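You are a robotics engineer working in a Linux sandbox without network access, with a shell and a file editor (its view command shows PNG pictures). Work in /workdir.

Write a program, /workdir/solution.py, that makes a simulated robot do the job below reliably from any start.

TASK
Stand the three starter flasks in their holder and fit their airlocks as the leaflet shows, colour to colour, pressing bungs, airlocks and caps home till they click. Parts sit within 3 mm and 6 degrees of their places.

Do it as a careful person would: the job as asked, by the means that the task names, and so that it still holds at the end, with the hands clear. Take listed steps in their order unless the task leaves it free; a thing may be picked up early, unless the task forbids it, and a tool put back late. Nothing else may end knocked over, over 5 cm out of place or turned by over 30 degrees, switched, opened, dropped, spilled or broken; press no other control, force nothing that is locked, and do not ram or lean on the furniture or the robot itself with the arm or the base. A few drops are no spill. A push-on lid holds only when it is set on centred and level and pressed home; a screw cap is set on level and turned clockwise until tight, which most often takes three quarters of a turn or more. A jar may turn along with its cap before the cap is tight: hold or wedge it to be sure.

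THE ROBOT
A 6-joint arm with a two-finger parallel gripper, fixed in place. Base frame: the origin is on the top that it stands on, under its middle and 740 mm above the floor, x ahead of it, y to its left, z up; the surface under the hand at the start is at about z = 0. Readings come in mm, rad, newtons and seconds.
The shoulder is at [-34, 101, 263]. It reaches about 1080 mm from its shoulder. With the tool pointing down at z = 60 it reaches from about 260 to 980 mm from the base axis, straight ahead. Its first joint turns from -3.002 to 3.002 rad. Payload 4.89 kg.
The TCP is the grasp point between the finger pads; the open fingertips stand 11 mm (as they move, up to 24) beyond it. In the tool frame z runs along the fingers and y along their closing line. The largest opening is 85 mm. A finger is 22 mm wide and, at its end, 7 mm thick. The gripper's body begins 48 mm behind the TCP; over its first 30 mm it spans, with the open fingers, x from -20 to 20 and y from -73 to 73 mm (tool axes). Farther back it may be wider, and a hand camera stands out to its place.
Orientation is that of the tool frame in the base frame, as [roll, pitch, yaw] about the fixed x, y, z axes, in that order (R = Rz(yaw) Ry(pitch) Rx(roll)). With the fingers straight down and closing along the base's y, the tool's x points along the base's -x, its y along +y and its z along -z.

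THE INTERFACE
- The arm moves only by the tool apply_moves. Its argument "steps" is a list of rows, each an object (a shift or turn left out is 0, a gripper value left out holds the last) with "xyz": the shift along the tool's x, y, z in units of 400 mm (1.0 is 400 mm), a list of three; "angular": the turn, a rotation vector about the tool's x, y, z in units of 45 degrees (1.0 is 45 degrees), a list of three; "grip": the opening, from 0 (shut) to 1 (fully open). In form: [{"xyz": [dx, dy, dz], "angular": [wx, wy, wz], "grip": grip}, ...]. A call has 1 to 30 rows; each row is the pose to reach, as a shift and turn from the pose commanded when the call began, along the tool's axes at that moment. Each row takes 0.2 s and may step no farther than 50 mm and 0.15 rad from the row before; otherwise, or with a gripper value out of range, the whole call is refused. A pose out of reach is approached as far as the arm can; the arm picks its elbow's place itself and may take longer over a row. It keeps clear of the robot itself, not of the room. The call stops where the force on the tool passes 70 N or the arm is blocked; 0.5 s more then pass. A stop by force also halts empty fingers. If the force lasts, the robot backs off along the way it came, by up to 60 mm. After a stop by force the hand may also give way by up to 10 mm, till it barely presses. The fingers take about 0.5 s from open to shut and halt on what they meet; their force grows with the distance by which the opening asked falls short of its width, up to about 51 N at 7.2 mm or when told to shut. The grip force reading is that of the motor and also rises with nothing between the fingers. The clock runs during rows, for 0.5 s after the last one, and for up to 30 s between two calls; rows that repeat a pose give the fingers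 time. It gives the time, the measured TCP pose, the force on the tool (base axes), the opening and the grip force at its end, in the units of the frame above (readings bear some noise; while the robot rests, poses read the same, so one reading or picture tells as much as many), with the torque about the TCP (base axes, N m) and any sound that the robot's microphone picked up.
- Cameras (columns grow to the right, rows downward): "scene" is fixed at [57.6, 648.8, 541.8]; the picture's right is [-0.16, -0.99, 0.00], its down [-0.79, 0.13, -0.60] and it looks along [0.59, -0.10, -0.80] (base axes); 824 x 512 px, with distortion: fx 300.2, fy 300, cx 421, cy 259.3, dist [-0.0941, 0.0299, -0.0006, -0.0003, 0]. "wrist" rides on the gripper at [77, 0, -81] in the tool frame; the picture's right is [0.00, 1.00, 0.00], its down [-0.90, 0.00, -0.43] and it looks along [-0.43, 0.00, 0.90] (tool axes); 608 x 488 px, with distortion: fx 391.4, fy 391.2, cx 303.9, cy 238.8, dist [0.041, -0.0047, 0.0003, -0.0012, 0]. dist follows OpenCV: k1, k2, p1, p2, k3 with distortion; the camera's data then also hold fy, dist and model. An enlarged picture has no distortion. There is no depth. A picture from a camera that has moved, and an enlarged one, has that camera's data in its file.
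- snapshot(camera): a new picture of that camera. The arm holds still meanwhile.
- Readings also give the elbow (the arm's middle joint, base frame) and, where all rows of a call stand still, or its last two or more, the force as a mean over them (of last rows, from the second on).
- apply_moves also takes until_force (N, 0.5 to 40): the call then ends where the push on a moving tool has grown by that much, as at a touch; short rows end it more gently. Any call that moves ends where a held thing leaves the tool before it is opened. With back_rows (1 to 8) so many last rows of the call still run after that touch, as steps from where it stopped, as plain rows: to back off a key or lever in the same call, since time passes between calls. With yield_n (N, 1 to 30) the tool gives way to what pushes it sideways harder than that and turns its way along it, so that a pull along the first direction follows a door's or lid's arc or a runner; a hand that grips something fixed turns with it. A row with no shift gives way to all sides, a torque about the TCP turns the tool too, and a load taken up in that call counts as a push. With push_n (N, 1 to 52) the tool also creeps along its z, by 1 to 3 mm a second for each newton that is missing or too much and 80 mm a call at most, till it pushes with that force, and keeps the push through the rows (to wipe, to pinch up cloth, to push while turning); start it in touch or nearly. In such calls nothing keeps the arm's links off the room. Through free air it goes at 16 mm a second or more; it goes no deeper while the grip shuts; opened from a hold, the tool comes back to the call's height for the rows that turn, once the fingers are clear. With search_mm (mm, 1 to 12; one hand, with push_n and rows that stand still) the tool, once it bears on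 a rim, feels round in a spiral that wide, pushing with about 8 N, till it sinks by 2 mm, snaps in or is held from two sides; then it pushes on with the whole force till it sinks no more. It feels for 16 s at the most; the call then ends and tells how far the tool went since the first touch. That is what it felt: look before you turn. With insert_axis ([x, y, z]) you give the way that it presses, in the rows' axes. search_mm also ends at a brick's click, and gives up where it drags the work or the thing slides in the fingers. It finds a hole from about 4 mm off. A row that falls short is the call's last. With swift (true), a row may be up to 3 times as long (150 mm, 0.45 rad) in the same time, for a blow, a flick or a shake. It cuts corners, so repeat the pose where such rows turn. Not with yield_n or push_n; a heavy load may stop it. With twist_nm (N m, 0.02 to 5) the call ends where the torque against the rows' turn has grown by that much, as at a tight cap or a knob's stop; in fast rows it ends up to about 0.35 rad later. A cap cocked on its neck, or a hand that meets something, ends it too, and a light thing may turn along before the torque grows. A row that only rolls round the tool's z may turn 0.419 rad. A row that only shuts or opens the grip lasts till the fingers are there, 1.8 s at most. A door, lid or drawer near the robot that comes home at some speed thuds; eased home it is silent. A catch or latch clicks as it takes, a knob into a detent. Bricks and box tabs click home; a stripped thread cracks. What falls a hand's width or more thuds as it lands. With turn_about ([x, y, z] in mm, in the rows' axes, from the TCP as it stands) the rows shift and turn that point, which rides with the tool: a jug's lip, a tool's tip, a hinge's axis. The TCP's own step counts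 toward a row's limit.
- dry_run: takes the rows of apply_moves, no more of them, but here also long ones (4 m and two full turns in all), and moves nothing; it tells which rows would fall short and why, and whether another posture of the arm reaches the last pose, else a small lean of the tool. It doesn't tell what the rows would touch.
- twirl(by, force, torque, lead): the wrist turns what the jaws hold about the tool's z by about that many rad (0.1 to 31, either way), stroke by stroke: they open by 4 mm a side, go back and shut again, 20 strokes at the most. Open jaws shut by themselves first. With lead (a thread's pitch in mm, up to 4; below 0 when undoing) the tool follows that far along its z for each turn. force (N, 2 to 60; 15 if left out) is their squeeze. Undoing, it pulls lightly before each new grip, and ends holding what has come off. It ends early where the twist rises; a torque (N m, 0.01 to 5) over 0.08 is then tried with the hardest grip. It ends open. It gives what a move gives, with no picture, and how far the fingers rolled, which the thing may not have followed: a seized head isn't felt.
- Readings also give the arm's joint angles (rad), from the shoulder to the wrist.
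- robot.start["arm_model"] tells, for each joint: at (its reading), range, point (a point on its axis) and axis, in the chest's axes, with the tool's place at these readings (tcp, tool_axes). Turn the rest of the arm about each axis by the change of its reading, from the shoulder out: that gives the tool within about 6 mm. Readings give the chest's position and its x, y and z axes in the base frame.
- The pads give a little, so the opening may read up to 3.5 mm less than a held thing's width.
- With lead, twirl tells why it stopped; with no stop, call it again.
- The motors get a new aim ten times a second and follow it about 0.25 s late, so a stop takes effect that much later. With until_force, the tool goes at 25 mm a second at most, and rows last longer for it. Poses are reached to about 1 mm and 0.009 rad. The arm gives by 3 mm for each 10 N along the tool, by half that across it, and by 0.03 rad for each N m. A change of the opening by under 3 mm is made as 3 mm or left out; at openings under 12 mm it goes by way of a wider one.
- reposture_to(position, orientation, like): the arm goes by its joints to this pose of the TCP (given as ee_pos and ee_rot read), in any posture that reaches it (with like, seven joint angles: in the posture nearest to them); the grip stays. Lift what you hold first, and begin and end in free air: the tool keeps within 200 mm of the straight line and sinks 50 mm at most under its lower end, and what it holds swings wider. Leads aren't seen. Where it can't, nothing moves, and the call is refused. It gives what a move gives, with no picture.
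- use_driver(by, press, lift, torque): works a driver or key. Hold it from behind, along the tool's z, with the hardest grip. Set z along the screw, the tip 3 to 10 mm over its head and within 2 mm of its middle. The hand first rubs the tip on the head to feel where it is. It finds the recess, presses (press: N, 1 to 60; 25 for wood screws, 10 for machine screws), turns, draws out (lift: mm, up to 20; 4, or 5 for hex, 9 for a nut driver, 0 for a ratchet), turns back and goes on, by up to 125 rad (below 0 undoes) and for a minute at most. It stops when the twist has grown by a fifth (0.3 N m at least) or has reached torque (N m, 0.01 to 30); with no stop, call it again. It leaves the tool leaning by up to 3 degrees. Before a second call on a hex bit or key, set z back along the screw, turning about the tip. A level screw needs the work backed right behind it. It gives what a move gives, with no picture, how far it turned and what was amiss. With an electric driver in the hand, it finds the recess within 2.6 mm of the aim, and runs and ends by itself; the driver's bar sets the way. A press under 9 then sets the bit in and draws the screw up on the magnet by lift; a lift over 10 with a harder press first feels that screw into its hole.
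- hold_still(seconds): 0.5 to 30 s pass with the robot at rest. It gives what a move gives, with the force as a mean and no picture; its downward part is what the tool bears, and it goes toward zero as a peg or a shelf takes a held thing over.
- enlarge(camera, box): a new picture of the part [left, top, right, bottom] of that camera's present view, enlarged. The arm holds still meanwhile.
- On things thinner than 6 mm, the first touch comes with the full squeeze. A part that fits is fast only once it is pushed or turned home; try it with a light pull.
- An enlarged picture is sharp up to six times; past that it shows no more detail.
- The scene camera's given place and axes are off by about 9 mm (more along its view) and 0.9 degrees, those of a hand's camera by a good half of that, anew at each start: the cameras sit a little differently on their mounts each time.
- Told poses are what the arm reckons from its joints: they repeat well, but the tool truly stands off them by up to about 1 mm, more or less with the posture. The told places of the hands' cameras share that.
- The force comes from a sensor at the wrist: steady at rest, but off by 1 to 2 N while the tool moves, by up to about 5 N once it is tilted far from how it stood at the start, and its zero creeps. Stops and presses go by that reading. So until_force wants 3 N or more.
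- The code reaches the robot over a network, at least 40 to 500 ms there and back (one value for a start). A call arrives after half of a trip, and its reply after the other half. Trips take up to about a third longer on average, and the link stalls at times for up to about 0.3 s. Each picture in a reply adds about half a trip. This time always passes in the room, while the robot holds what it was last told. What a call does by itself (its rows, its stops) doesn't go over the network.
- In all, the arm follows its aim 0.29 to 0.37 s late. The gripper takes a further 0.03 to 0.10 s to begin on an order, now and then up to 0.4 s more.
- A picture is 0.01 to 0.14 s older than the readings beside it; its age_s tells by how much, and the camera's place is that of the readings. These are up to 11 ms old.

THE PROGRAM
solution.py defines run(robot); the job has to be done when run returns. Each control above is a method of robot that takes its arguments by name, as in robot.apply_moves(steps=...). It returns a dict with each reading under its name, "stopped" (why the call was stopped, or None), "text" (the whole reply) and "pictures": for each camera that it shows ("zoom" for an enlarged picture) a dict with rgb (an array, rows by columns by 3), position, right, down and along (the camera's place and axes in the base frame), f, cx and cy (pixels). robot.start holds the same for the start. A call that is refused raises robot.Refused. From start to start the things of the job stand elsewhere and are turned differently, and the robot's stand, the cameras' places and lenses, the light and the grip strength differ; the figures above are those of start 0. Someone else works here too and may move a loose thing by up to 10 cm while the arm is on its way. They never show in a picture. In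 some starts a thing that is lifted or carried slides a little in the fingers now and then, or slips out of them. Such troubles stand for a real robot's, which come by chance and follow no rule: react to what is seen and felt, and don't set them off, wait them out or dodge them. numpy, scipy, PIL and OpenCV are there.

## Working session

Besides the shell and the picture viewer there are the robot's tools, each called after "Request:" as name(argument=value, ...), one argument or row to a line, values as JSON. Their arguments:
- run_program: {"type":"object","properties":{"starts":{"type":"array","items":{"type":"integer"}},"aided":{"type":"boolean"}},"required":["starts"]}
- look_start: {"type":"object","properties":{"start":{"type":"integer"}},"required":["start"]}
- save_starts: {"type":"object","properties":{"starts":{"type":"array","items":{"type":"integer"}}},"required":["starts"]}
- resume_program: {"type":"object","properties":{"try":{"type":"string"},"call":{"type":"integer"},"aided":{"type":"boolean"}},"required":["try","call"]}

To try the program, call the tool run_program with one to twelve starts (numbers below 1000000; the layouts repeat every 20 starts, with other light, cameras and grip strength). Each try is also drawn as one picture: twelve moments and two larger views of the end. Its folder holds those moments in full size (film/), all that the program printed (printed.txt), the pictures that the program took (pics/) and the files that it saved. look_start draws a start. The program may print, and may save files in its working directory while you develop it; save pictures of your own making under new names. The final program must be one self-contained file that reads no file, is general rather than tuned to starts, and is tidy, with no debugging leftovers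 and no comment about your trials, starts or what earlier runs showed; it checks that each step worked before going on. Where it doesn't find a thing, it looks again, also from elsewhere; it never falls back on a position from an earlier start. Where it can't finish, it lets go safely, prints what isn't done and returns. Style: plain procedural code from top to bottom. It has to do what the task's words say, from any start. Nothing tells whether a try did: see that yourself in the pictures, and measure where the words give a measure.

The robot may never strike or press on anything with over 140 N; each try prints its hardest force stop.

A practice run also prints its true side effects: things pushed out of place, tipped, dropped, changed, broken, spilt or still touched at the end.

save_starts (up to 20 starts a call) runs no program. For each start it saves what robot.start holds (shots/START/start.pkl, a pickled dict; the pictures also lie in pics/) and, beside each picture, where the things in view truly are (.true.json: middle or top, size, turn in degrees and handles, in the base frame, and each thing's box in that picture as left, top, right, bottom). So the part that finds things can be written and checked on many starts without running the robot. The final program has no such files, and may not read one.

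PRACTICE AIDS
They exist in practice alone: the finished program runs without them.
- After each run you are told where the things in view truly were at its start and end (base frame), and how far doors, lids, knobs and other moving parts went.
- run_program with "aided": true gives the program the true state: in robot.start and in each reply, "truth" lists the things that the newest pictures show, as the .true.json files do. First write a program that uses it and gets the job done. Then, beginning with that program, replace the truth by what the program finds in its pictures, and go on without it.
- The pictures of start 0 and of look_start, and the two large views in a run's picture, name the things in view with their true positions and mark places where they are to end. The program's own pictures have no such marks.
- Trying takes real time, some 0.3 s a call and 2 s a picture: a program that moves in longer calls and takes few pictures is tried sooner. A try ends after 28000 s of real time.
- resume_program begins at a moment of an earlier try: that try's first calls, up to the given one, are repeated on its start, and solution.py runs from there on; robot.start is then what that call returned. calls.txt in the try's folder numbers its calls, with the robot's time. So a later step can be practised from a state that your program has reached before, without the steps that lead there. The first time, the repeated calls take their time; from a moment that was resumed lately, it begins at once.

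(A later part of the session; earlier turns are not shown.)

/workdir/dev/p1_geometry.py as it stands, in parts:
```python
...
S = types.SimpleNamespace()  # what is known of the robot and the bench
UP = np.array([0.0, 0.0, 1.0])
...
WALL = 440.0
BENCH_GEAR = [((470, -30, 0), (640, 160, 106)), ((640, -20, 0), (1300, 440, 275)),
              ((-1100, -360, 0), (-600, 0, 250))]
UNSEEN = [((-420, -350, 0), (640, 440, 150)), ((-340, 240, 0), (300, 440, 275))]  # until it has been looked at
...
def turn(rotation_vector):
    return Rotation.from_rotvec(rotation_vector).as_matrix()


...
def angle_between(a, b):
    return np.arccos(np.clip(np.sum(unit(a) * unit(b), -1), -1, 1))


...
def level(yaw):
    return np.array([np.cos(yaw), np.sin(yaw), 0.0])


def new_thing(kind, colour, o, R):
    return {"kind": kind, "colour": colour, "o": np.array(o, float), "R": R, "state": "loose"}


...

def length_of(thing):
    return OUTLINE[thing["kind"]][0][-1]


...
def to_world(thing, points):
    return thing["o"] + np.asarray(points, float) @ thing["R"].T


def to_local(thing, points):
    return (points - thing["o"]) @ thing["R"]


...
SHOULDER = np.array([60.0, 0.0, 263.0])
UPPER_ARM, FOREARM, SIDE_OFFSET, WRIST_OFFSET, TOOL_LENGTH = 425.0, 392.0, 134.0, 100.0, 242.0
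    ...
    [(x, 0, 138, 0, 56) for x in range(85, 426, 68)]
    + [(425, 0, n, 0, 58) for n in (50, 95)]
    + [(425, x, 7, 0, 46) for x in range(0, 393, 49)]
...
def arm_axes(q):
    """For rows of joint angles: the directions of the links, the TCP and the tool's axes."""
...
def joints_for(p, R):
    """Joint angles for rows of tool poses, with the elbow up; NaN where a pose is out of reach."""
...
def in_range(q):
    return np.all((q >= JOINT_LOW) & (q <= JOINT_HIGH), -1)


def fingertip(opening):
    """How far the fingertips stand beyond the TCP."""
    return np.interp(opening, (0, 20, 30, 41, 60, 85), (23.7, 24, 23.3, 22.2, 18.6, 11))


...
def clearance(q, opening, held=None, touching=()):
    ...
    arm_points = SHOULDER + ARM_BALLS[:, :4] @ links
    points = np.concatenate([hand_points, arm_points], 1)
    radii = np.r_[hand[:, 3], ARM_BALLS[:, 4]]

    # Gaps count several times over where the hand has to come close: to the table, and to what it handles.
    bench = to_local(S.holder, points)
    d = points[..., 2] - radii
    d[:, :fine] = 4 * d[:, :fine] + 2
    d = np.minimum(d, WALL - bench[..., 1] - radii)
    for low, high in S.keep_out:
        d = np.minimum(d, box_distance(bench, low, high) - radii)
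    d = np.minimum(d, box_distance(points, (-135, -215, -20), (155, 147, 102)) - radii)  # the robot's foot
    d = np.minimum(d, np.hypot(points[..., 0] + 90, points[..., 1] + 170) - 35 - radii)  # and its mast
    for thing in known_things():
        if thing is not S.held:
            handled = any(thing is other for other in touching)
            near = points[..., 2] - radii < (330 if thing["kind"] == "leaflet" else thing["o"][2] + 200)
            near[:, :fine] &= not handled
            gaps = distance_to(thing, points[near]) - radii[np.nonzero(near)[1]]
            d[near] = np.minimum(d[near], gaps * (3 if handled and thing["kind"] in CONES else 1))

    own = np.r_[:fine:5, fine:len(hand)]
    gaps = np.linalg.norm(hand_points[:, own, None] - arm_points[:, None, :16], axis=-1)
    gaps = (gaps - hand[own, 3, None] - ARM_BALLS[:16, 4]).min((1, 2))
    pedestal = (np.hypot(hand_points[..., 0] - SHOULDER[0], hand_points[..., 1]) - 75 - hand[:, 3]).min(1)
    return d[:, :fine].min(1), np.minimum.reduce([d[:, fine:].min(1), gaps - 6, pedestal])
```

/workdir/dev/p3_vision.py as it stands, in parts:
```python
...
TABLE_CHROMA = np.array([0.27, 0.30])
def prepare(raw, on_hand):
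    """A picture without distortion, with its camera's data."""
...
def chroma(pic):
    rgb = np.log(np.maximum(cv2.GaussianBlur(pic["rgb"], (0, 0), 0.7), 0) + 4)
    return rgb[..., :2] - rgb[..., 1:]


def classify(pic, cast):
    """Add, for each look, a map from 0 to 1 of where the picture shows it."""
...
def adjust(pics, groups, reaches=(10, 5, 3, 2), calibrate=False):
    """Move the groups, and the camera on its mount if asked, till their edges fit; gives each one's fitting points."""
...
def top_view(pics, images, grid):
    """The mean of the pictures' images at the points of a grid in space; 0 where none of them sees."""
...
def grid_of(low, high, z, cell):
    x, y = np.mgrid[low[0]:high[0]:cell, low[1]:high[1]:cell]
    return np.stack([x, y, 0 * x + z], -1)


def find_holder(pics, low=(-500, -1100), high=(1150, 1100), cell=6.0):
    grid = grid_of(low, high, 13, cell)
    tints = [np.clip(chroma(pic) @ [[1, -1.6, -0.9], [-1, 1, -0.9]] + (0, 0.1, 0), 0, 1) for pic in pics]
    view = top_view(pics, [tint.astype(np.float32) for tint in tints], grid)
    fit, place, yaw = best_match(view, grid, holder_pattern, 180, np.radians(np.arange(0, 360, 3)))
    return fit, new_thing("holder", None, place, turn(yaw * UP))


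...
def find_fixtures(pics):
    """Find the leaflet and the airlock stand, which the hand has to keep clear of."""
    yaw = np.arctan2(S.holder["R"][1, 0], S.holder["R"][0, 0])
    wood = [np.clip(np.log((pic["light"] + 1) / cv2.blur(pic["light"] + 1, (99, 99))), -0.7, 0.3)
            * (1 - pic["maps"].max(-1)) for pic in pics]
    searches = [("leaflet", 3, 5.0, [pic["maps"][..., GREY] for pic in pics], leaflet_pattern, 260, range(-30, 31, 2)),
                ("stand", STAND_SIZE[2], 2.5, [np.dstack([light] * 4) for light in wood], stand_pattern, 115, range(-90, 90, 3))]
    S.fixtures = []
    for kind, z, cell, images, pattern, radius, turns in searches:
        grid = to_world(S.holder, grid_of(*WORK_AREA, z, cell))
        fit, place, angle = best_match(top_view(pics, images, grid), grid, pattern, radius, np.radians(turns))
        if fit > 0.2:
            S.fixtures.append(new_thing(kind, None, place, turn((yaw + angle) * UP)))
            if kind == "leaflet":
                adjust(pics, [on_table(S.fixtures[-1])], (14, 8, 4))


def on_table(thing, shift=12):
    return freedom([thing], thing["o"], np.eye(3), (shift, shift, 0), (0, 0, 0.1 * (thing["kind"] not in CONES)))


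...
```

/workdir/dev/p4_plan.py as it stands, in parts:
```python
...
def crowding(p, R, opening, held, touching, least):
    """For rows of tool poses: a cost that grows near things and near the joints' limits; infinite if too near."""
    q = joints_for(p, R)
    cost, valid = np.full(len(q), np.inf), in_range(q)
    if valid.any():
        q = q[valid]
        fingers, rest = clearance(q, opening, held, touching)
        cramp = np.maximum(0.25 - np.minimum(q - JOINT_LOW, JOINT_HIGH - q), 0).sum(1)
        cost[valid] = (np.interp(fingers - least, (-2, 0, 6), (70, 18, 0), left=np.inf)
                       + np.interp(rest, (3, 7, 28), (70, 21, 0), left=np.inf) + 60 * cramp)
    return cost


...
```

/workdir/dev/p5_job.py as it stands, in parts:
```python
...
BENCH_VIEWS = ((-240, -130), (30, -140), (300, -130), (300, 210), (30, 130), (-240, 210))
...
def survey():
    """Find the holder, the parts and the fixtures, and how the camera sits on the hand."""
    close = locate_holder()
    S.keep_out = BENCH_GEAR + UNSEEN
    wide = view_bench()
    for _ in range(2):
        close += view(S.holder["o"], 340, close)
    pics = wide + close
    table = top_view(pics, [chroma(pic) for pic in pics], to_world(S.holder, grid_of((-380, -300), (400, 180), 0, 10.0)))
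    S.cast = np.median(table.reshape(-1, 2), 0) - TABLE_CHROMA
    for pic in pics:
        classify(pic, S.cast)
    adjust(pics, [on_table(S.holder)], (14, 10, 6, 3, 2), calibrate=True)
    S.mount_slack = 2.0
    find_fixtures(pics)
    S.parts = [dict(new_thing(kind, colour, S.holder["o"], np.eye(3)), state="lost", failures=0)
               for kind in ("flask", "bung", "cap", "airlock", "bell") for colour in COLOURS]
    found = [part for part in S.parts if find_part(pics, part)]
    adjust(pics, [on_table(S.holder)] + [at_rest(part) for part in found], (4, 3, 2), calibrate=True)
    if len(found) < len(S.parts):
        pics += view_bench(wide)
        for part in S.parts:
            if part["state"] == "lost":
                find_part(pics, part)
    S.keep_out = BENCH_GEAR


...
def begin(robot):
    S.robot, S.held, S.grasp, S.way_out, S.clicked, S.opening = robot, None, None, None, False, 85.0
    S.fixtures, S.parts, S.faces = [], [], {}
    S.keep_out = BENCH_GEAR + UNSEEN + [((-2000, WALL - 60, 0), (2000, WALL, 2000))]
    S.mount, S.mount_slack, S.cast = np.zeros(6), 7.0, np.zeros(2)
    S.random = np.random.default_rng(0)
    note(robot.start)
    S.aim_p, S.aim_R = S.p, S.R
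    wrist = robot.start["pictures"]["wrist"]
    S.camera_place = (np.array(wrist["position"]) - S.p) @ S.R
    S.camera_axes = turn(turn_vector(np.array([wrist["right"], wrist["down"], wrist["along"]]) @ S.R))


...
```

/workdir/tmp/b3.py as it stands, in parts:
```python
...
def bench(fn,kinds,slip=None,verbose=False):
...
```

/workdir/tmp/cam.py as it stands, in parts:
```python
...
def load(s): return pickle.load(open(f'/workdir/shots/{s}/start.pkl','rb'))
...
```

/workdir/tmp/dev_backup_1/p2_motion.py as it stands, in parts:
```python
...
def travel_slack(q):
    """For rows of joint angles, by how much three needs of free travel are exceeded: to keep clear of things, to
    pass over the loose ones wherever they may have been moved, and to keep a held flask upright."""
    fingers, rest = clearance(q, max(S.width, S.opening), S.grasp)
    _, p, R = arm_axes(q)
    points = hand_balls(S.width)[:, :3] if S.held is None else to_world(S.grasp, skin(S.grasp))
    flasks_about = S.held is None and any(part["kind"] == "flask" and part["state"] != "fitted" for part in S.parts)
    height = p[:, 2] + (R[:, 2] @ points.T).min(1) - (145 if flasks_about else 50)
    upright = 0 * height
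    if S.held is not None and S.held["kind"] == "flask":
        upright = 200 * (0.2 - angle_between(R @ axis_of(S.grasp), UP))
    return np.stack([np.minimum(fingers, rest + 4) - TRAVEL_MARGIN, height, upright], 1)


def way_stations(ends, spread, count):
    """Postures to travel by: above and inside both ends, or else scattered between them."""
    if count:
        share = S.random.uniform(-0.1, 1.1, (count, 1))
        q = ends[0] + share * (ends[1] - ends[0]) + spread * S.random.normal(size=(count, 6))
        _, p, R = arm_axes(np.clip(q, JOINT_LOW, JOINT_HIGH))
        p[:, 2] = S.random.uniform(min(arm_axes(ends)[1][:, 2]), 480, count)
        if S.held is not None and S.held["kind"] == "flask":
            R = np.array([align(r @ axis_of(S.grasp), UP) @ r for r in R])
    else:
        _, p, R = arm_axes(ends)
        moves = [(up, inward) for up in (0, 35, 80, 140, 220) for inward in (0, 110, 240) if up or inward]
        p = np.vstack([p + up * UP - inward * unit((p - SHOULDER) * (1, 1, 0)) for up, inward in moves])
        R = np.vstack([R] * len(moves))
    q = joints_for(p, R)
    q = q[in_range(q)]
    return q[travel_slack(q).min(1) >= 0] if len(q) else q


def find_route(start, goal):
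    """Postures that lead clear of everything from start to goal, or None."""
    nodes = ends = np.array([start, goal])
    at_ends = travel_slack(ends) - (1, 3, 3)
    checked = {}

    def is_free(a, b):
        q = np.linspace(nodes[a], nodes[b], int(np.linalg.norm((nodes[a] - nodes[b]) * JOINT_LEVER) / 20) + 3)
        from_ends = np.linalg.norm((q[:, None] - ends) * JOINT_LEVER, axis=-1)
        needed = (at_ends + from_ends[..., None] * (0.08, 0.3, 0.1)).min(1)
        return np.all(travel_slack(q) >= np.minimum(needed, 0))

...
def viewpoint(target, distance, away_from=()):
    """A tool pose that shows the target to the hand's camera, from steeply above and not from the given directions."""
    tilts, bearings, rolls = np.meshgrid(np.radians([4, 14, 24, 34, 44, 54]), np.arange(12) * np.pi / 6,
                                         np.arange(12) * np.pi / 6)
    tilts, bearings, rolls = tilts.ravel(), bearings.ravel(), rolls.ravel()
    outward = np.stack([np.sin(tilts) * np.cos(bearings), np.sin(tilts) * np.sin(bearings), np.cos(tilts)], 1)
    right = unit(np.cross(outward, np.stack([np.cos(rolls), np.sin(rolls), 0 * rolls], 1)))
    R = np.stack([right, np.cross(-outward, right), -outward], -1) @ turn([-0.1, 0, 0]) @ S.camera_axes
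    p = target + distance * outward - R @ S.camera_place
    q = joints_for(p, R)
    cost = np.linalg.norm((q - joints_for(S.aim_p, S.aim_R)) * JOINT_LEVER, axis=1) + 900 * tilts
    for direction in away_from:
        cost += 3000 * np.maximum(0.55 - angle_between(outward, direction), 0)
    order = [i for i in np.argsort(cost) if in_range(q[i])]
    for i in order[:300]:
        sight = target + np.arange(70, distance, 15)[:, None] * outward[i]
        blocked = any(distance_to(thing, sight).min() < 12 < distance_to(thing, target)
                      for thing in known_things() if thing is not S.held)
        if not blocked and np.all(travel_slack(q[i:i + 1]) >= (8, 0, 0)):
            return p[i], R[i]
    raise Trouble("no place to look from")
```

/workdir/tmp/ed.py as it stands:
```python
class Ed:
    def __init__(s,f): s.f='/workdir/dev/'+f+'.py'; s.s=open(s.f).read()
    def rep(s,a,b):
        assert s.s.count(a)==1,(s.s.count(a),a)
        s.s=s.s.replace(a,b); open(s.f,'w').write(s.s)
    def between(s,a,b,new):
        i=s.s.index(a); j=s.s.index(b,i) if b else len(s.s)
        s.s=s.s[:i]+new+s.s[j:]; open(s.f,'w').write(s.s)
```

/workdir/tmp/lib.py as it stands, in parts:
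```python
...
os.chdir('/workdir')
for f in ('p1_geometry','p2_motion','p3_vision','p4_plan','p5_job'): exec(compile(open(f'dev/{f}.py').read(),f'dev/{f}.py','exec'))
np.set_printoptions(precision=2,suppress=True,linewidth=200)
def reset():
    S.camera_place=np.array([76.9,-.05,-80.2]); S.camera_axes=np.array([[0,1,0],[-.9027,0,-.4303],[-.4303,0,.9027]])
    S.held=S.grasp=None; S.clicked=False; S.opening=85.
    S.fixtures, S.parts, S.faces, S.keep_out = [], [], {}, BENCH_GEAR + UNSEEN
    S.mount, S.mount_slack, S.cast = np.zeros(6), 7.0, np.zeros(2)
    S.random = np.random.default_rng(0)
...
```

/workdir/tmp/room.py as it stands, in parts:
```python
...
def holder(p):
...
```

```bash
cd /workdir; python - <<'E'
exec(open('tmp/ed.py').read())
e=Ed('p1_geometry')
e.rep("+ [(425, 0, n, 0, 58) for n in (50, 95)]","+ [(425, 0, n, 0, 58) for n in (50, 95, 190)]")
e.rep("arm_points[:, None, :16]","arm_points[:, None, :17]")
e.rep("ARM_BALLS[:16, 4]","ARM_BALLS[:17, 4]")
E
cat > tmp/t34.py <<'E'
# planning-only survey
exec(open('/workdir/tmp/lib.py').read())
from multiprocessing import Pool
H=pickle.load(open('tmp/holders.pkl','rb'))
class R0:
    Refused=Exception
def one(n):
    cv2.setNumThreads(1)
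    r=R0(); r.start=pickle.load(open(f'shots/{n}/start.pkl','rb')); begin(r)
    xy,yaw=H[n%20]; yaw=np.round(yaw/(np.pi/2))*np.pi/2
    S.holder=new_thing('holder',None,np.r_[xy[:2],0],turn(yaw*UP))
    S.aim_p=np.r_[S.p[:2], max(S.p[2], 360)]; S.p=S.aim_p
    out=f'{n} hand {to_local(S.holder,S.p).round()} slack {travel_slack(joints_for(S.aim_p,S.aim_R)[None])[0,0]:.0f}'
    def go(t,d,away=()):
        try: p,R=viewpoint(t,d,away)
        except Trouble: return 'NOVIEW'
        route=find_route(joints_for(S.aim_p,S.aim_R),joints_for(p,R))
        if route is None: return 'NOROUTE'
        S.aim_p=S.p=p; S.aim_R=S.R=R
        c=p+R@S.camera_place
        return f'{len(route)}/{np.degrees(angle_between(c-t,UP)):.0f}'
    out+=' '+go(S.holder['o'],480)
    S.keep_out=BENCH_GEAR+UNSEEN
    for x,y in BENCH_VIEWS: out+=' '+go(to_world(S.holder,(x,y,0)),480)
    out+=' '+go(S.holder['o'],340)
    return out
with Pool(2) as p:
    for r in p.map(one,list(map(int,sys.argv[1:])) or range(20,40)): print(r)
E
python tmp/t34.py
```

```text
20 hand [  31. -181.  360.] slack 16 2/4 2/4 2/4 2/14 2/4 2/4 2/14 2/4
21 hand [ 229. -366.  360.] slack 88 2/14 2/14 2/4 2/4 2/4 2/4 2/14 2/4
22 hand [-15. 367. 360.] slack -62 NOVIEW 3/34 2/34 2/14 2/44 2/24 2/34 2/14
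23 hand [-148. -327.  360.] slack 31 2/4 2/4 2/4 2/14 2/4 2/4 2/14 2/4
24 hand [273. -31. 360.] slack 88 2/24 2/14 2/4 2/14 2/4 2/4 2/14 2/4
25 hand [-257. -219.  360.] slack 60 2/14 2/4 2/14 2/14 2/14 2/4 2/14 2/4
26 hand [ -94. -193.  360.] slack 65 2/4 2/4 2/4 2/14 2/4 2/4 2/14 2/4
27 hand [ 10. -77. 360.] slack 85 2/4 2/4 2/4 2/14 2/4 2/4 2/14 2/4
28 hand [-372. -194.  360.] slack 14 2/14 2/4 2/4 2/14 2/4 2/14 2/24 2/4
29 hand [ 348. -520.  360.] slack 89 2/14 2/24 2/4 2/14 2/4 2/4 2/24 2/4
30 hand [  -4. -217.  360.] slack 69 2/4 2/4 2/4 2/14 2/4 2/4 2/14 2/4
31 hand [ 25. 287. 360.] slack -61 2/4 2/4 2/4 2/14 2/4 2/4 2/14 2/4
32 hand [-30.  81. 360.] slack 88 2/4 2/4 2/4 2/4 2/4 2/4 2/14 2/4
33 hand [-144.  352.  360.] slack -53 NOVIEW NOROUTE NOROUTE NOROUTE NOROUTE NOROUTE 2/4 NOROUTE
34 hand [-44. 267. 360.] slack -11 2/14 2/24 2/4 2/14 2/14 2/4 2/14 2/4
35 hand [-108.  300.  360.] slack -71 NOROUTE NOROUTE NOROUTE NOROUTE NOROUTE NOROUTE NOROUTE NOROUTE
36 hand [-117.   60.  360.] slack -38 2/4 2/14 2/4 2/14 2/4 2/14 2/24 2/4
37 hand [  -2. -189.  360.] slack 75 2/4 2/4 2/4 2/14 2/4 2/4 2/14 2/4
38 hand [-155.  347.  432.] slack -87 2/14 2/34 2/4 2/14 2/14 2/4 2/14 2/4
39 hand [ 40. 203. 360.] slack -0 2/14 2/24 2/4 2/14 2/4 2/14 2/24 2/4
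```

```bash
cd /workdir; python - <<'E'
exec(open('tmp/ed.py').read())
e=Ed('p1_geometry')
e.rep("+ [(425, 0, n, 0, 58) for n in (50, 95, 190)]","+ [(425, 0, n, 0, 58) for n in (50, 95)]")
e.rep("arm_points[:, None, :17]","arm_points[:, None, :16]")
e.rep("ARM_BALLS[:17, 4]","ARM_BALLS[:16, 4]")
e.rep("""def fingertip(opening):""",'''def elbow_room(q):
    """For rows of joint angles: how far the elbow's housing, which stands out sideways, stays from the wall."""
    housing = SHOULDER + (UPPER_ARM, 0, 188, 0) @ arm_axes(q)[0]
    return WALL - S.doubt - to_local(S.holder, housing)[:, 1] - 55


def fingertip(opening):''')
e.rep("d = np.minimum(d, WALL - bench[..., 1] - radii)","d = np.minimum(d, WALL - S.doubt - bench[..., 1] - radii)")
e=Ed('p2_motion')
e.rep('''by how much three needs of free travel are exceeded: to keep clear of things, to
    pass over the loose ones wherever they may have been moved, and to keep a held flask upright."""''','''by how much the needs of free travel are exceeded: to keep clear of things, to pass
    over the loose ones wherever they may have been moved, to keep a held flask upright and the elbow off the wall."""''')
e.rep("height, upright], 1)","height, upright, elbow_room(q) - 12], 1)")
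e.rep("for inward in (0, 110, 240) if","for inward in (-130, 0, 110, 240) if")
e.rep("travel_slack(ends) - (1, 3, 3)","travel_slack(ends) - (1, 3, 3, 1)")
e.rep("(0.08, 0.3, 0.1))","(0.08, 0.3, 0.1, 0.01))")
e.rep("""    order = [i for i in np.argsort(cost) if in_range(q[i])]
""","""    possible = in_range(q) & (elbow_room(q) > 20)
    order = [i for i in np.argsort(cost) if possible[i]]
""")
e.rep(">= (8, 0, 0)):",">= (8, 0, 0, 0)):")
e=Ed('p4_plan')
e.rep("""(70, 21, 0), left=np.inf) + 60 * cramp)""","""(70, 21, 0), left=np.inf)
                       + np.interp(elbow_room(q), (7, 22), (50, 0), left=np.inf) + 60 * cramp)""")
e=Ed('p5_job')
e.rep("""    S.keep_out = BENCH_GEAR + UNSEEN + [((-2000, WALL - 60, 0), (2000, WALL, 2000))]
""","""    S.keep_out, S.doubt = BENCH_GEAR + UNSEEN, 35.0  # the doubt about where the wall is
""")
e.rep("""    S.keep_out = BENCH_GEAR + UNSEEN
    wide""","""    S.doubt = 15.0
    wide""")
e.rep("""    S.keep_out = BENCH_GEAR

""","""    S.keep_out, S.doubt = BENCH_GEAR, 0.0

""")
E
sed -i 's/    S.keep_out=BENCH_GEAR+UNSEEN/    S.doubt=15/' tmp/t34.py; sed -i 's/S.held=S.grasp=None; S.clicked=False/S.doubt=0; S.held=S.grasp=None; S.clicked=False/; s/^NAMES=/S.doubt=0\nNAMES=/' tmp/lib.py; time python tmp/t34.py
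```

```text
20 hand [  31. -181.  360.] slack 16 2/4 2/4 2/4 2/14 2/4 2/4 2/14 2/4
21 hand [ 229. -366.  360.] slack 88 2/14 2/14 2/4 2/4 2/4 2/4 2/14 2/4
22 hand [-15. 367. 360.] slack -50 2/24 2/34 2/34 2/14 2/44 2/24 2/34 2/14
23 hand [-148. -327.  360.] slack 31 2/4 2/4 2/4 2/14 2/4 2/4 2/14 2/4
24 hand [273. -31. 360.] slack 88 2/24 2/14 2/4 2/14 2/4 2/4 2/14 2/4
25 hand [-257. -219.  360.] slack 60 2/14 2/4 2/14 2/14 2/14 2/4 2/14 2/4
26 hand [ -94. -193.  360.] slack 65 2/4 2/4 2/4 2/14 2/4 2/4 2/14 2/4
27 hand [ 10. -77. 360.] slack 85 2/4 2/4 2/4 2/14 2/4 2/4 2/14 2/4
28 hand [-372. -194.  360.] slack 31 2/14 2/4 2/4 2/14 2/4 2/14 2/24 2/4
29 hand [ 348. -520.  360.] slack 89 2/14 2/24 2/4 2/14 2/4 2/4 2/24 2/4
30 hand [  -4. -217.  360.] slack 69 2/4 2/4 2/4 2/14 2/4 2/4 2/14 2/4
31 hand [ 25. 287. 360.] slack -6 2/14 2/24 2/4 2/14 2/4 2/4 2/14 2/4
32 hand [-30.  81. 360.] slack 88 2/4 2/4 2/4 2/4 2/4 2/4 2/14 2/4
33 hand [-144.  352.  360.] slack -36 NOROUTE NOROUTE NOROUTE NOROUTE NOROUTE NOROUTE 2/4 NOROUTE
34 hand [-44. 267. 360.] slack 14 2/14 2/24 2/4 2/14 2/14 2/4 2/14 2/4
35 hand [-108.  300.  360.] slack -19 3/4 2/14 2/4 2/14 2/4 2/14 2/14 2/4
36 hand [-117.   60.  360.] slack 31 2/4 2/14 2/4 2/14 2/4 2/14 2/24 2/4
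37 hand [  -2. -189.  360.] slack 75 2/4 2/4 2/4 2/14 2/4 2/4 2/14 2/4
38 hand [-155.  347.  432.] slack -66 2/14 2/34 2/4 2/14 2/14 2/4 2/14 2/4
39 hand [ 40. 203. 360.] slack 61 2/14 2/24 2/4 2/14 2/4 2/14 2/24 2/4
real	0m7.176s
user	0m8.324s
sys	0m0.094s
```

```bash
cd /workdir; python - <<'E'
exec(open('tmp/ed.py').read())
e=Ed('p1_geometry')
e.between("def elbow_room(q):","def fingertip",'''def elbow_room(q):
    """For rows of joint angles: how much nearer to the wall the elbow, which stands out sideways, may come.

    The arm is mounted so that it can always turn while its upper arm stands upright."""
    housing = to_local(S.holder, SHOULDER + (UPPER_ARM, 0, 188, 0) @ arm_axes(q)[0])
    return max(WALL - S.doubt - 66, to_local(S.holder, SHOULDER)[1] + 189) - housing[:, 1]


''')
e=Ed('p2_motion')
e.rep("elbow_room(q) - 12], 1)","elbow_room(q)], 1)")
e.rep("(elbow_room(q) > 20)","(elbow_room(q) > 8)")
e.rep("for inward in (-130, 0, 110, 240) if","for inward in (0, 110, 240) if")
e.rep('''"""Postures to travel by: above and inside both ends, or else scattered between them."""''','''"""Postures to travel by: above and inside both ends and upright along the wall, or else scattered between them."""''')
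e.rep("""        R = np.vstack([R] * len(moves))
    q = joints_for(p, R)
""","""        upright = ends + ends[:, 1:2] * (0, -1, 1, 0, 0, 0)
        upright[:, 0] = yaw_of(S.holder)
        _, along_wall, axes = arm_axes(upright)
        p, R = np.vstack([p, along_wall]), np.vstack([R] * len(moves) + [axes])
    q = joints_for(p, R)
""")
e.rep("(0.08, 0.3, 0.1, 0.01))","(0.08, 0.3, 0.1, 0.01))")
e=Ed('p1_geometry')
e.rep("def length_of(thing):",'''def yaw_of(thing):
    return np.arctan2(thing["R"][1, 0], thing["R"][0, 0])


def length_of(thing):''')
e=Ed('p3_vision')
e.rep('''    yaw = np.arctan2(S.holder["R"][1, 0], S.holder["R"][0, 0])
''','')
e.rep("turn((yaw + angle) * UP)","turn((yaw_of(S.holder) + angle) * UP)")
e=Ed('p4_plan')
e.rep("np.interp(elbow_room(q), (7, 22), (50, 0), left=np.inf)","np.interp(elbow_room(q), (0, 14), (40, 0), left=np.inf)")
E
time python tmp/t34.py 22 33 35 38 28 31
cat > tmp/t33.py <<'E'
exec(open('/workdir/tmp/lib.py').read())
from multiprocessing import Pool
H=pickle.load(open('tmp/holders.pkl','rb'))
def one(n):
    cv2.setNumThreads(1)
    reset(); st=pickle.load(open(f'shots/{n}/start.pkl','rb'))
    t=time.time()
    pic=prepare(st['pictures']['scene'],False)
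    fit,S.holder=find_holder([pic]); h=S.holder
    xy,yaw=H[n%20]; yaw=np.round(yaw/(np.pi/2))*np.pi/2
    a0=np.degrees(angle_between(h['R'][:,0],level(yaw))); o0=h['o'].copy()
    table = top_view([pic], [chroma(pic)], to_world(S.holder, grid_of((-380, -300), (400, 180), 0, 10.0)))
    classify(pic,np.median(table.reshape(-1, 2), 0) - TABLE_CHROMA)
    k=adjust([pic],[on_table(S.holder)],(4,3,2))[0]
    return n,fit,np.linalg.norm(h['o']-o0),a0,np.degrees(angle_between(h['R'][:,0],level(yaw))),k,to_local(h,SHOULDER)[1]
ns=sorted(int(d) for d in os.listdir('shots') if d.isdigit())
with Pool(2) as p: r=p.map(one,ns)
for l in range(20): print(l,' | '.join(f'{x[1]:.2f} d{x[2]:.0f} a{x[3]:.0f}>{x[4]:.1f} n{x[5]} y{x[6]:.0f}' for x in r if x[0]%20==l))
E
python tmp/t33.py
```

```text
22 hand [-15. 367. 360.] slack -50 2/24 2/34 2/34 2/14 2/44 2/24 2/34 2/14
33 hand [-144.  352.  360.] slack -36 3/4 2/24 2/14 2/34 2/4 2/14 3/4 3/4
35 hand [-108.  300.  360.] slack -19 3/4 2/14 2/4 2/14 2/4 2/14 2/24 2/4
38 hand [-155.  347.  432.] slack -66 2/14 2/34 2/4 2/14 2/14 2/4 2/14 2/4
28 hand [-372. -194.  360.] slack 31 2/14 2/4 2/4 2/14 2/4 2/14 2/24 2/4
31 hand [ 25. 287. 360.] slack -6 2/14 2/24 2/4 2/14 2/4 2/4 2/14 2/4
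0 0.49 d2 a0>0.2 n166 y127 | 0.45 d3 a0>0.0 n169 y133 | 0.51 d1 a0>0.2 n141 y131
1 0.37 d9 a0>1.3 n90 y-249 | 0.56 d4 a0>0.4 n169 y-257 | 0.58 d1 a0>0.5 n161 y-267
2 0.58 d5 a0>0.2 n151 y138 | 0.52 d3 a3>0.7 n147 y132 | 0.52 d5 a3>0.9 n184 y157
3 0.50 d4 a0>1.0 n133 y130 | 0.57 d4 a0>0.2 n169 y139 | 0.46 d2 a0>0.1 n163 y131
4 0.34 d8 a0>0.2 n68 y-268 | 0.27 d7 a0>0.4 n85 y-238 | 0.36 d4 a0>0.7 n103 y-261
5 0.59 d3 a0>0.3 n146 y78 | 0.68 d3 a0>0.5 n170 y86 | 0.58 d3 a0>0.3 n188 y95
6 0.64 d4 a0>0.0 n205 y84 | 0.47 d2 a0>0.3 n175 y90 | 0.53 d6 a0>0.1 n150 y87
7 0.73 d4 a0>0.2 n203 y88 | 0.55 d2 a0>0.7 n136 y89 | 0.70 d1 a3>0.9 n275 y68
8 0.81 d4 a0>0.4 n136 y183 | 0.63 d5 a0>0.6 n146 y175 | 0.70 d4 a0>0.7 n105 y179
9 0.46 d3 a3>0.5 n72 y-286 | 0.59 d4 a0>0.5 n115 y-256 | 0.57 d6 a0>0.3 n112 y-259
10 0.70 d1 a0>0.8 n169 y75 | 0.60 d1 a0>1.3 n166 y63 | 0.72 d2 a0>0.7 n179 y70
11 0.70 d1 a0>0.3 n137 y182 | 0.55 d2 a0>0.1 n151 y181 | 0.61 d3 a0>0.1 n159 y181
12 0.77 d4 a0>0.3 n199 y-200 | 0.70 d4 a0>0.1 n198 y-206 | 0.56 d3 a0>0.4 n174 y-195
13 0.63 d1 a3>0.7 n160 y184 | 0.59 d3 a0>0.5 n166 y180 | 0.55 d6 a0>0.8 n132 y182
14 0.56 d3 a0>0.2 n190 y76 | 0.50 d2 a0>1.1 n130 y75 | 0.51 d1 a0>0.0 n138 y71
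15 0.54 d2 a0>0.1 n152 y189 | 0.56 d2 a0>0.0 n150 y174 | 0.45 d5 a0>0.5 n116 y191
16 0.61 d2 a0>0.1 n239 y145 | 0.68 d5 a0>0.3 n158 y155 | 0.64 d2 a0>0.2 n190 y122
17 0.59 d2 a0>0.4 n162 y84 | 0.58 d1 a0>1.2 n171 y98 | 0.76 d3 a0>0.2 n188 y75
18 0.72 d5 a0>0.6 n209 y70 | 0.68 d0 a0>0.8 n190 y99 | 0.72 d5 a0>0.3 n214 y90
19 0.59 d2 a0>0.0 n172 y135 | 0.56 d4 a0>1.1 n149 y114 | 0.16 d3 a0>0.3 n64 y125
real	0m0.935s
user	0m1.447s
sys	0m0.083s
```

```bash
cd /workdir; python - <<'E'
import cv2,numpy as np
ims=[cv2.imread(f'shots/{n}/pics/000_{c}.png') if __import__('os').path.exists(f'shots/{n}/pics/000_{c}.png') else None for n in (19,39,59) for c in ('scene','wrist')]
print([None if i is None else i.shape for i in ims])
rows=[np.hstack([cv2.resize(ims[2*k],(824,488)),cv2.resize(ims[2*k+1],(608,488))]) for k in range(3)]
cv2.imwrite('tmp/a.png',np.vstack(rows))
E
```

```text
[(512, 824, 3), (488, 608, 3), (512, 824, 3), (488, 608, 3), (512, 824, 3), (488, 608, 3)]
```

View /workdir/tmp/a.png

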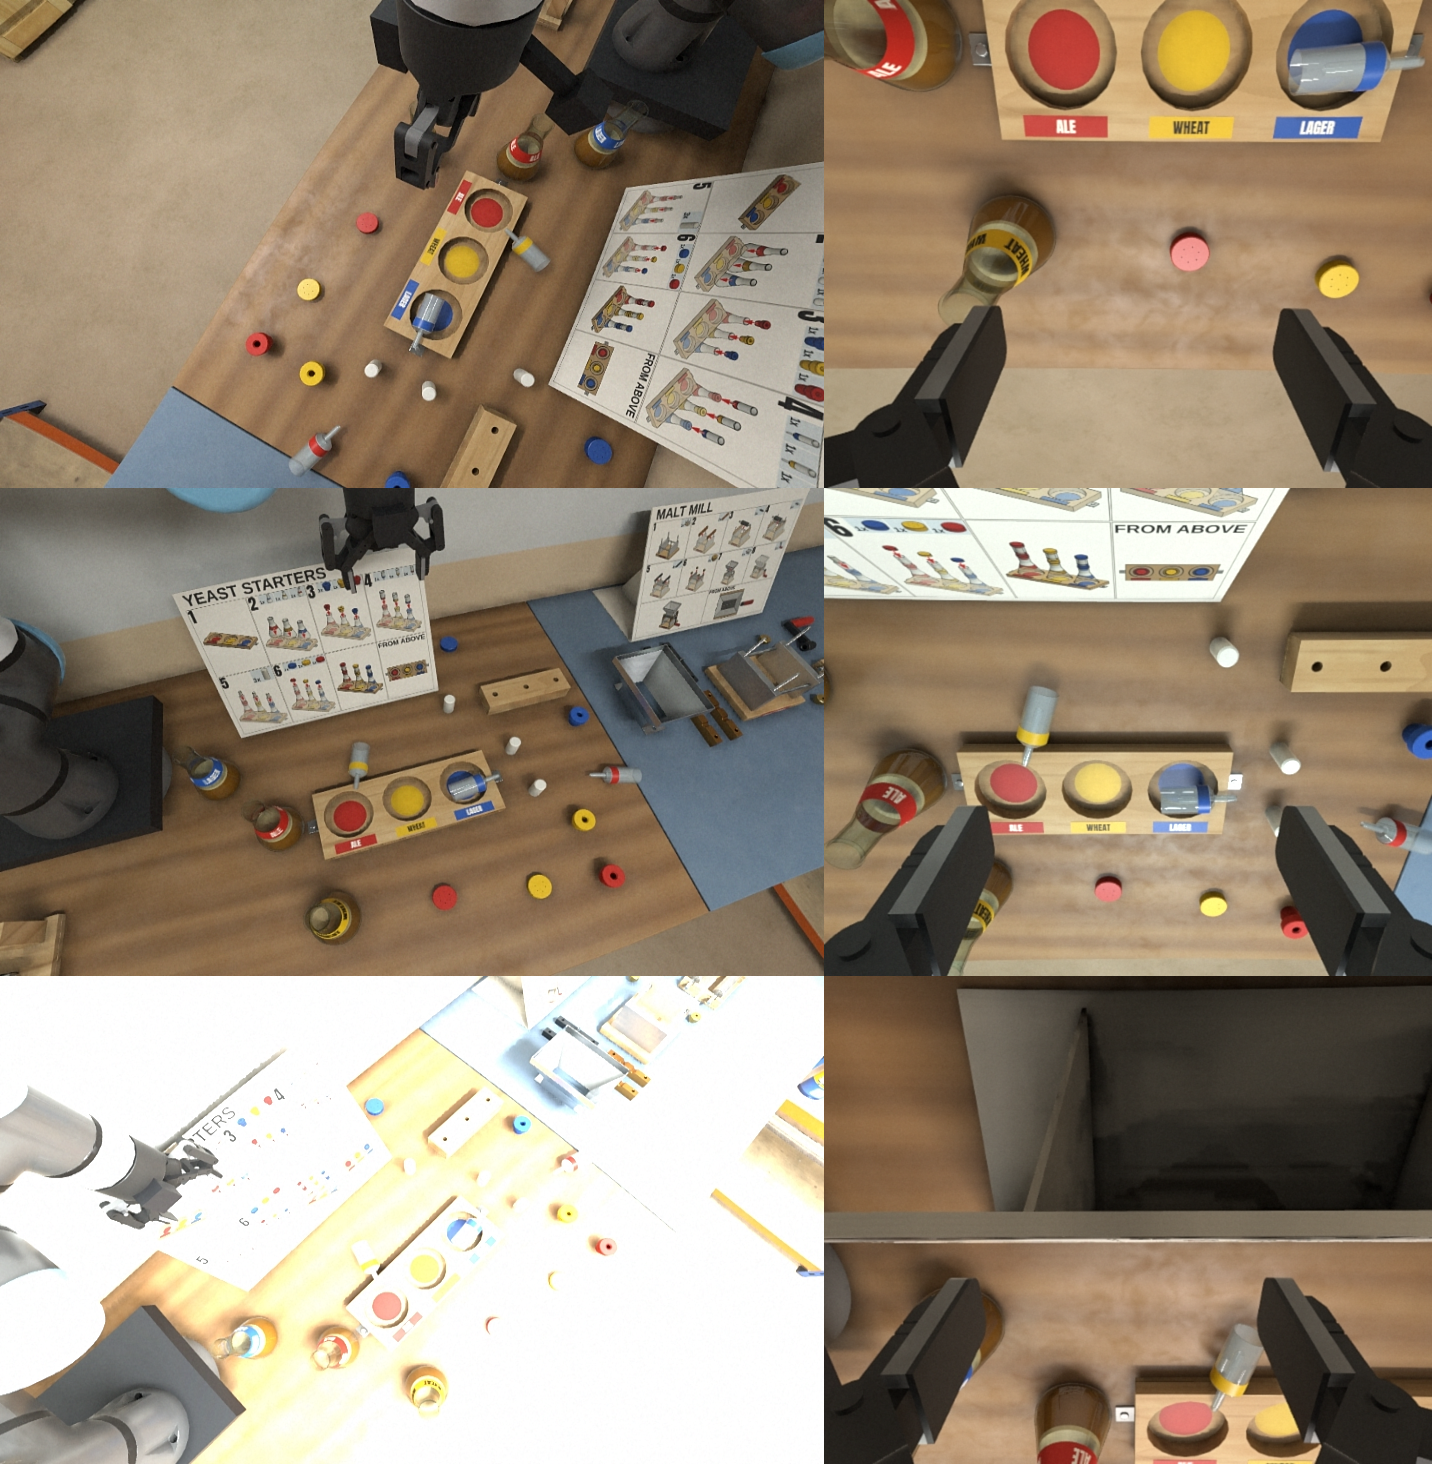

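Request:
save_starts(
  starts=[60,61,62,63,64,65,66,67,68,69,70,71,72,73,74,75,76,77,78,79],
)

```text
shots/60: start.pkl, pics/000_scene.true.json, pics/000_wrist.true.json
shots/61: start.pkl, pics/000_scene.true.json, pics/000_wrist.true.json
shots/62: start.pkl, pics/000_scene.true.json, pics/000_wrist.true.json
shots/63: start.pkl, pics/000_scene.true.json, pics/000_wrist.true.json
shots/64: start.pkl, pics/000_scene.true.json, pics/000_wrist.true.json
shots/65: start.pkl, pics/000_scene.true.json, pics/000_wrist.true.json
shots/66: start.pkl, pics/000_scene.true.json, pics/000_wrist.true.json
shots/67: start.pkl, pics/000_scene.true.json, pics/000_wrist.true.json
shots/68: start.pkl, pics/000_scene.true.json, pics/000_wrist.true.json
shots/69: start.pkl, pics/000_scene.true.json, pics/000_wrist.true.json
shots/70: start.pkl, pics/000_scene.true.json, pics/000_wrist.true.json
shots/71: start.pkl, pics/000_scene.true.json, pics/000_wrist.true.json
shots/72: start.pkl, pics/000_scene.true.json, pics/000_wrist.true.json
shots/73: start.pkl, pics/000_scene.true.json, pics/000_wrist.true.json
shots/74: start.pkl, pics/000_scene.true.json, pics/000_wrist.true.json
shots/75: start.pkl, pics/000_scene.true.json, pics/000_wrist.true.json
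shots/76: start.pkl, pics/000_scene.true.json, pics/000_wrist.true.json
shots/77: start.pkl, pics/000_scene.true.json, pics/000_wrist.true.json
shots/78: start.pkl, pics/000_scene.true.json, pics/000_wrist.true.json
shots/79: start.pkl, pics/000_scene.true.json, pics/000_wrist.true.json
```

Request:
save_starts(
  starts=[80,81,82,83,84,85,86,87,88,89,90,91,92,93,94,95,96,97,98,99],
)

```text
shots/80: start.pkl, pics/000_scene.true.json, pics/000_wrist.true.json
shots/81: start.pkl, pics/000_scene.true.json, pics/000_wrist.true.json
shots/82: start.pkl, pics/000_scene.true.json, pics/000_wrist.true.json
shots/83: start.pkl, pics/000_scene.true.json, pics/000_wrist.true.json
shots/84: start.pkl, pics/000_scene.true.json, pics/000_wrist.true.json
shots/85: start.pkl, pics/000_scene.true.json, pics/000_wrist.true.json
shots/86: start.pkl, pics/000_scene.true.json, pics/000_wrist.true.json
shots/87: start.pkl, pics/000_scene.true.json, pics/000_wrist.true.json
shots/88: start.pkl, pics/000_scene.true.json, pics/000_wrist.true.json
shots/89: start.pkl, pics/000_scene.true.json, pics/000_wrist.true.json
shots/90: start.pkl, pics/000_scene.true.json, pics/000_wrist.true.json
shots/91: start.pkl, pics/000_scene.true.json, pics/000_wrist.true.json
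shots/92: start.pkl, pics/000_scene.true.json, pics/000_wrist.true.json
shots/93: start.pkl, pics/000_scene.true.json, pics/000_wrist.true.json
shots/94: start.pkl, pics/000_scene.true.json, pics/000_wrist.true.json
shots/95: start.pkl, pics/000_scene.true.json, pics/000_wrist.true.json
shots/96: start.pkl, pics/000_scene.true.json, pics/000_wrist.true.json
shots/97: start.pkl, pics/000_scene.true.json, pics/000_wrist.true.json
shots/98: start.pkl, pics/000_scene.true.json, pics/000_wrist.true.json
shots/99: start.pkl, pics/000_scene.true.json, pics/000_wrist.true.json
```

```bash
df -h /workdir | tail -1; du -sh /workdir/runs /workdir/shots
```

```text
/dev/vda        252G  4.6G   77G   6% /
2.6G	/workdir/runs
304M	/workdir/shots
```

```bash
cd /workdir; python - <<'E'
import cv2,numpy as np
for c,size,out in (('scene',(185,115),'tmp/a.png'),('wrist',(160,128),'tmp/b.png')):
    ims=[]
    for n in range(100):
        im=cv2.imread(f'shots/{n}/pics/000_{c}.png'); im=cv2.resize(im,size,interpolation=cv2.INTER_AREA)
        cv2.putText(im,str(n),(2,12),0,0.45,(0,255,0),1); ims.append(im)
    cv2.imwrite(out,np.vstack([np.hstack(ims[i:i+10]) for i in range(0,100,10)]))
E
```

```text
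(no output)
```

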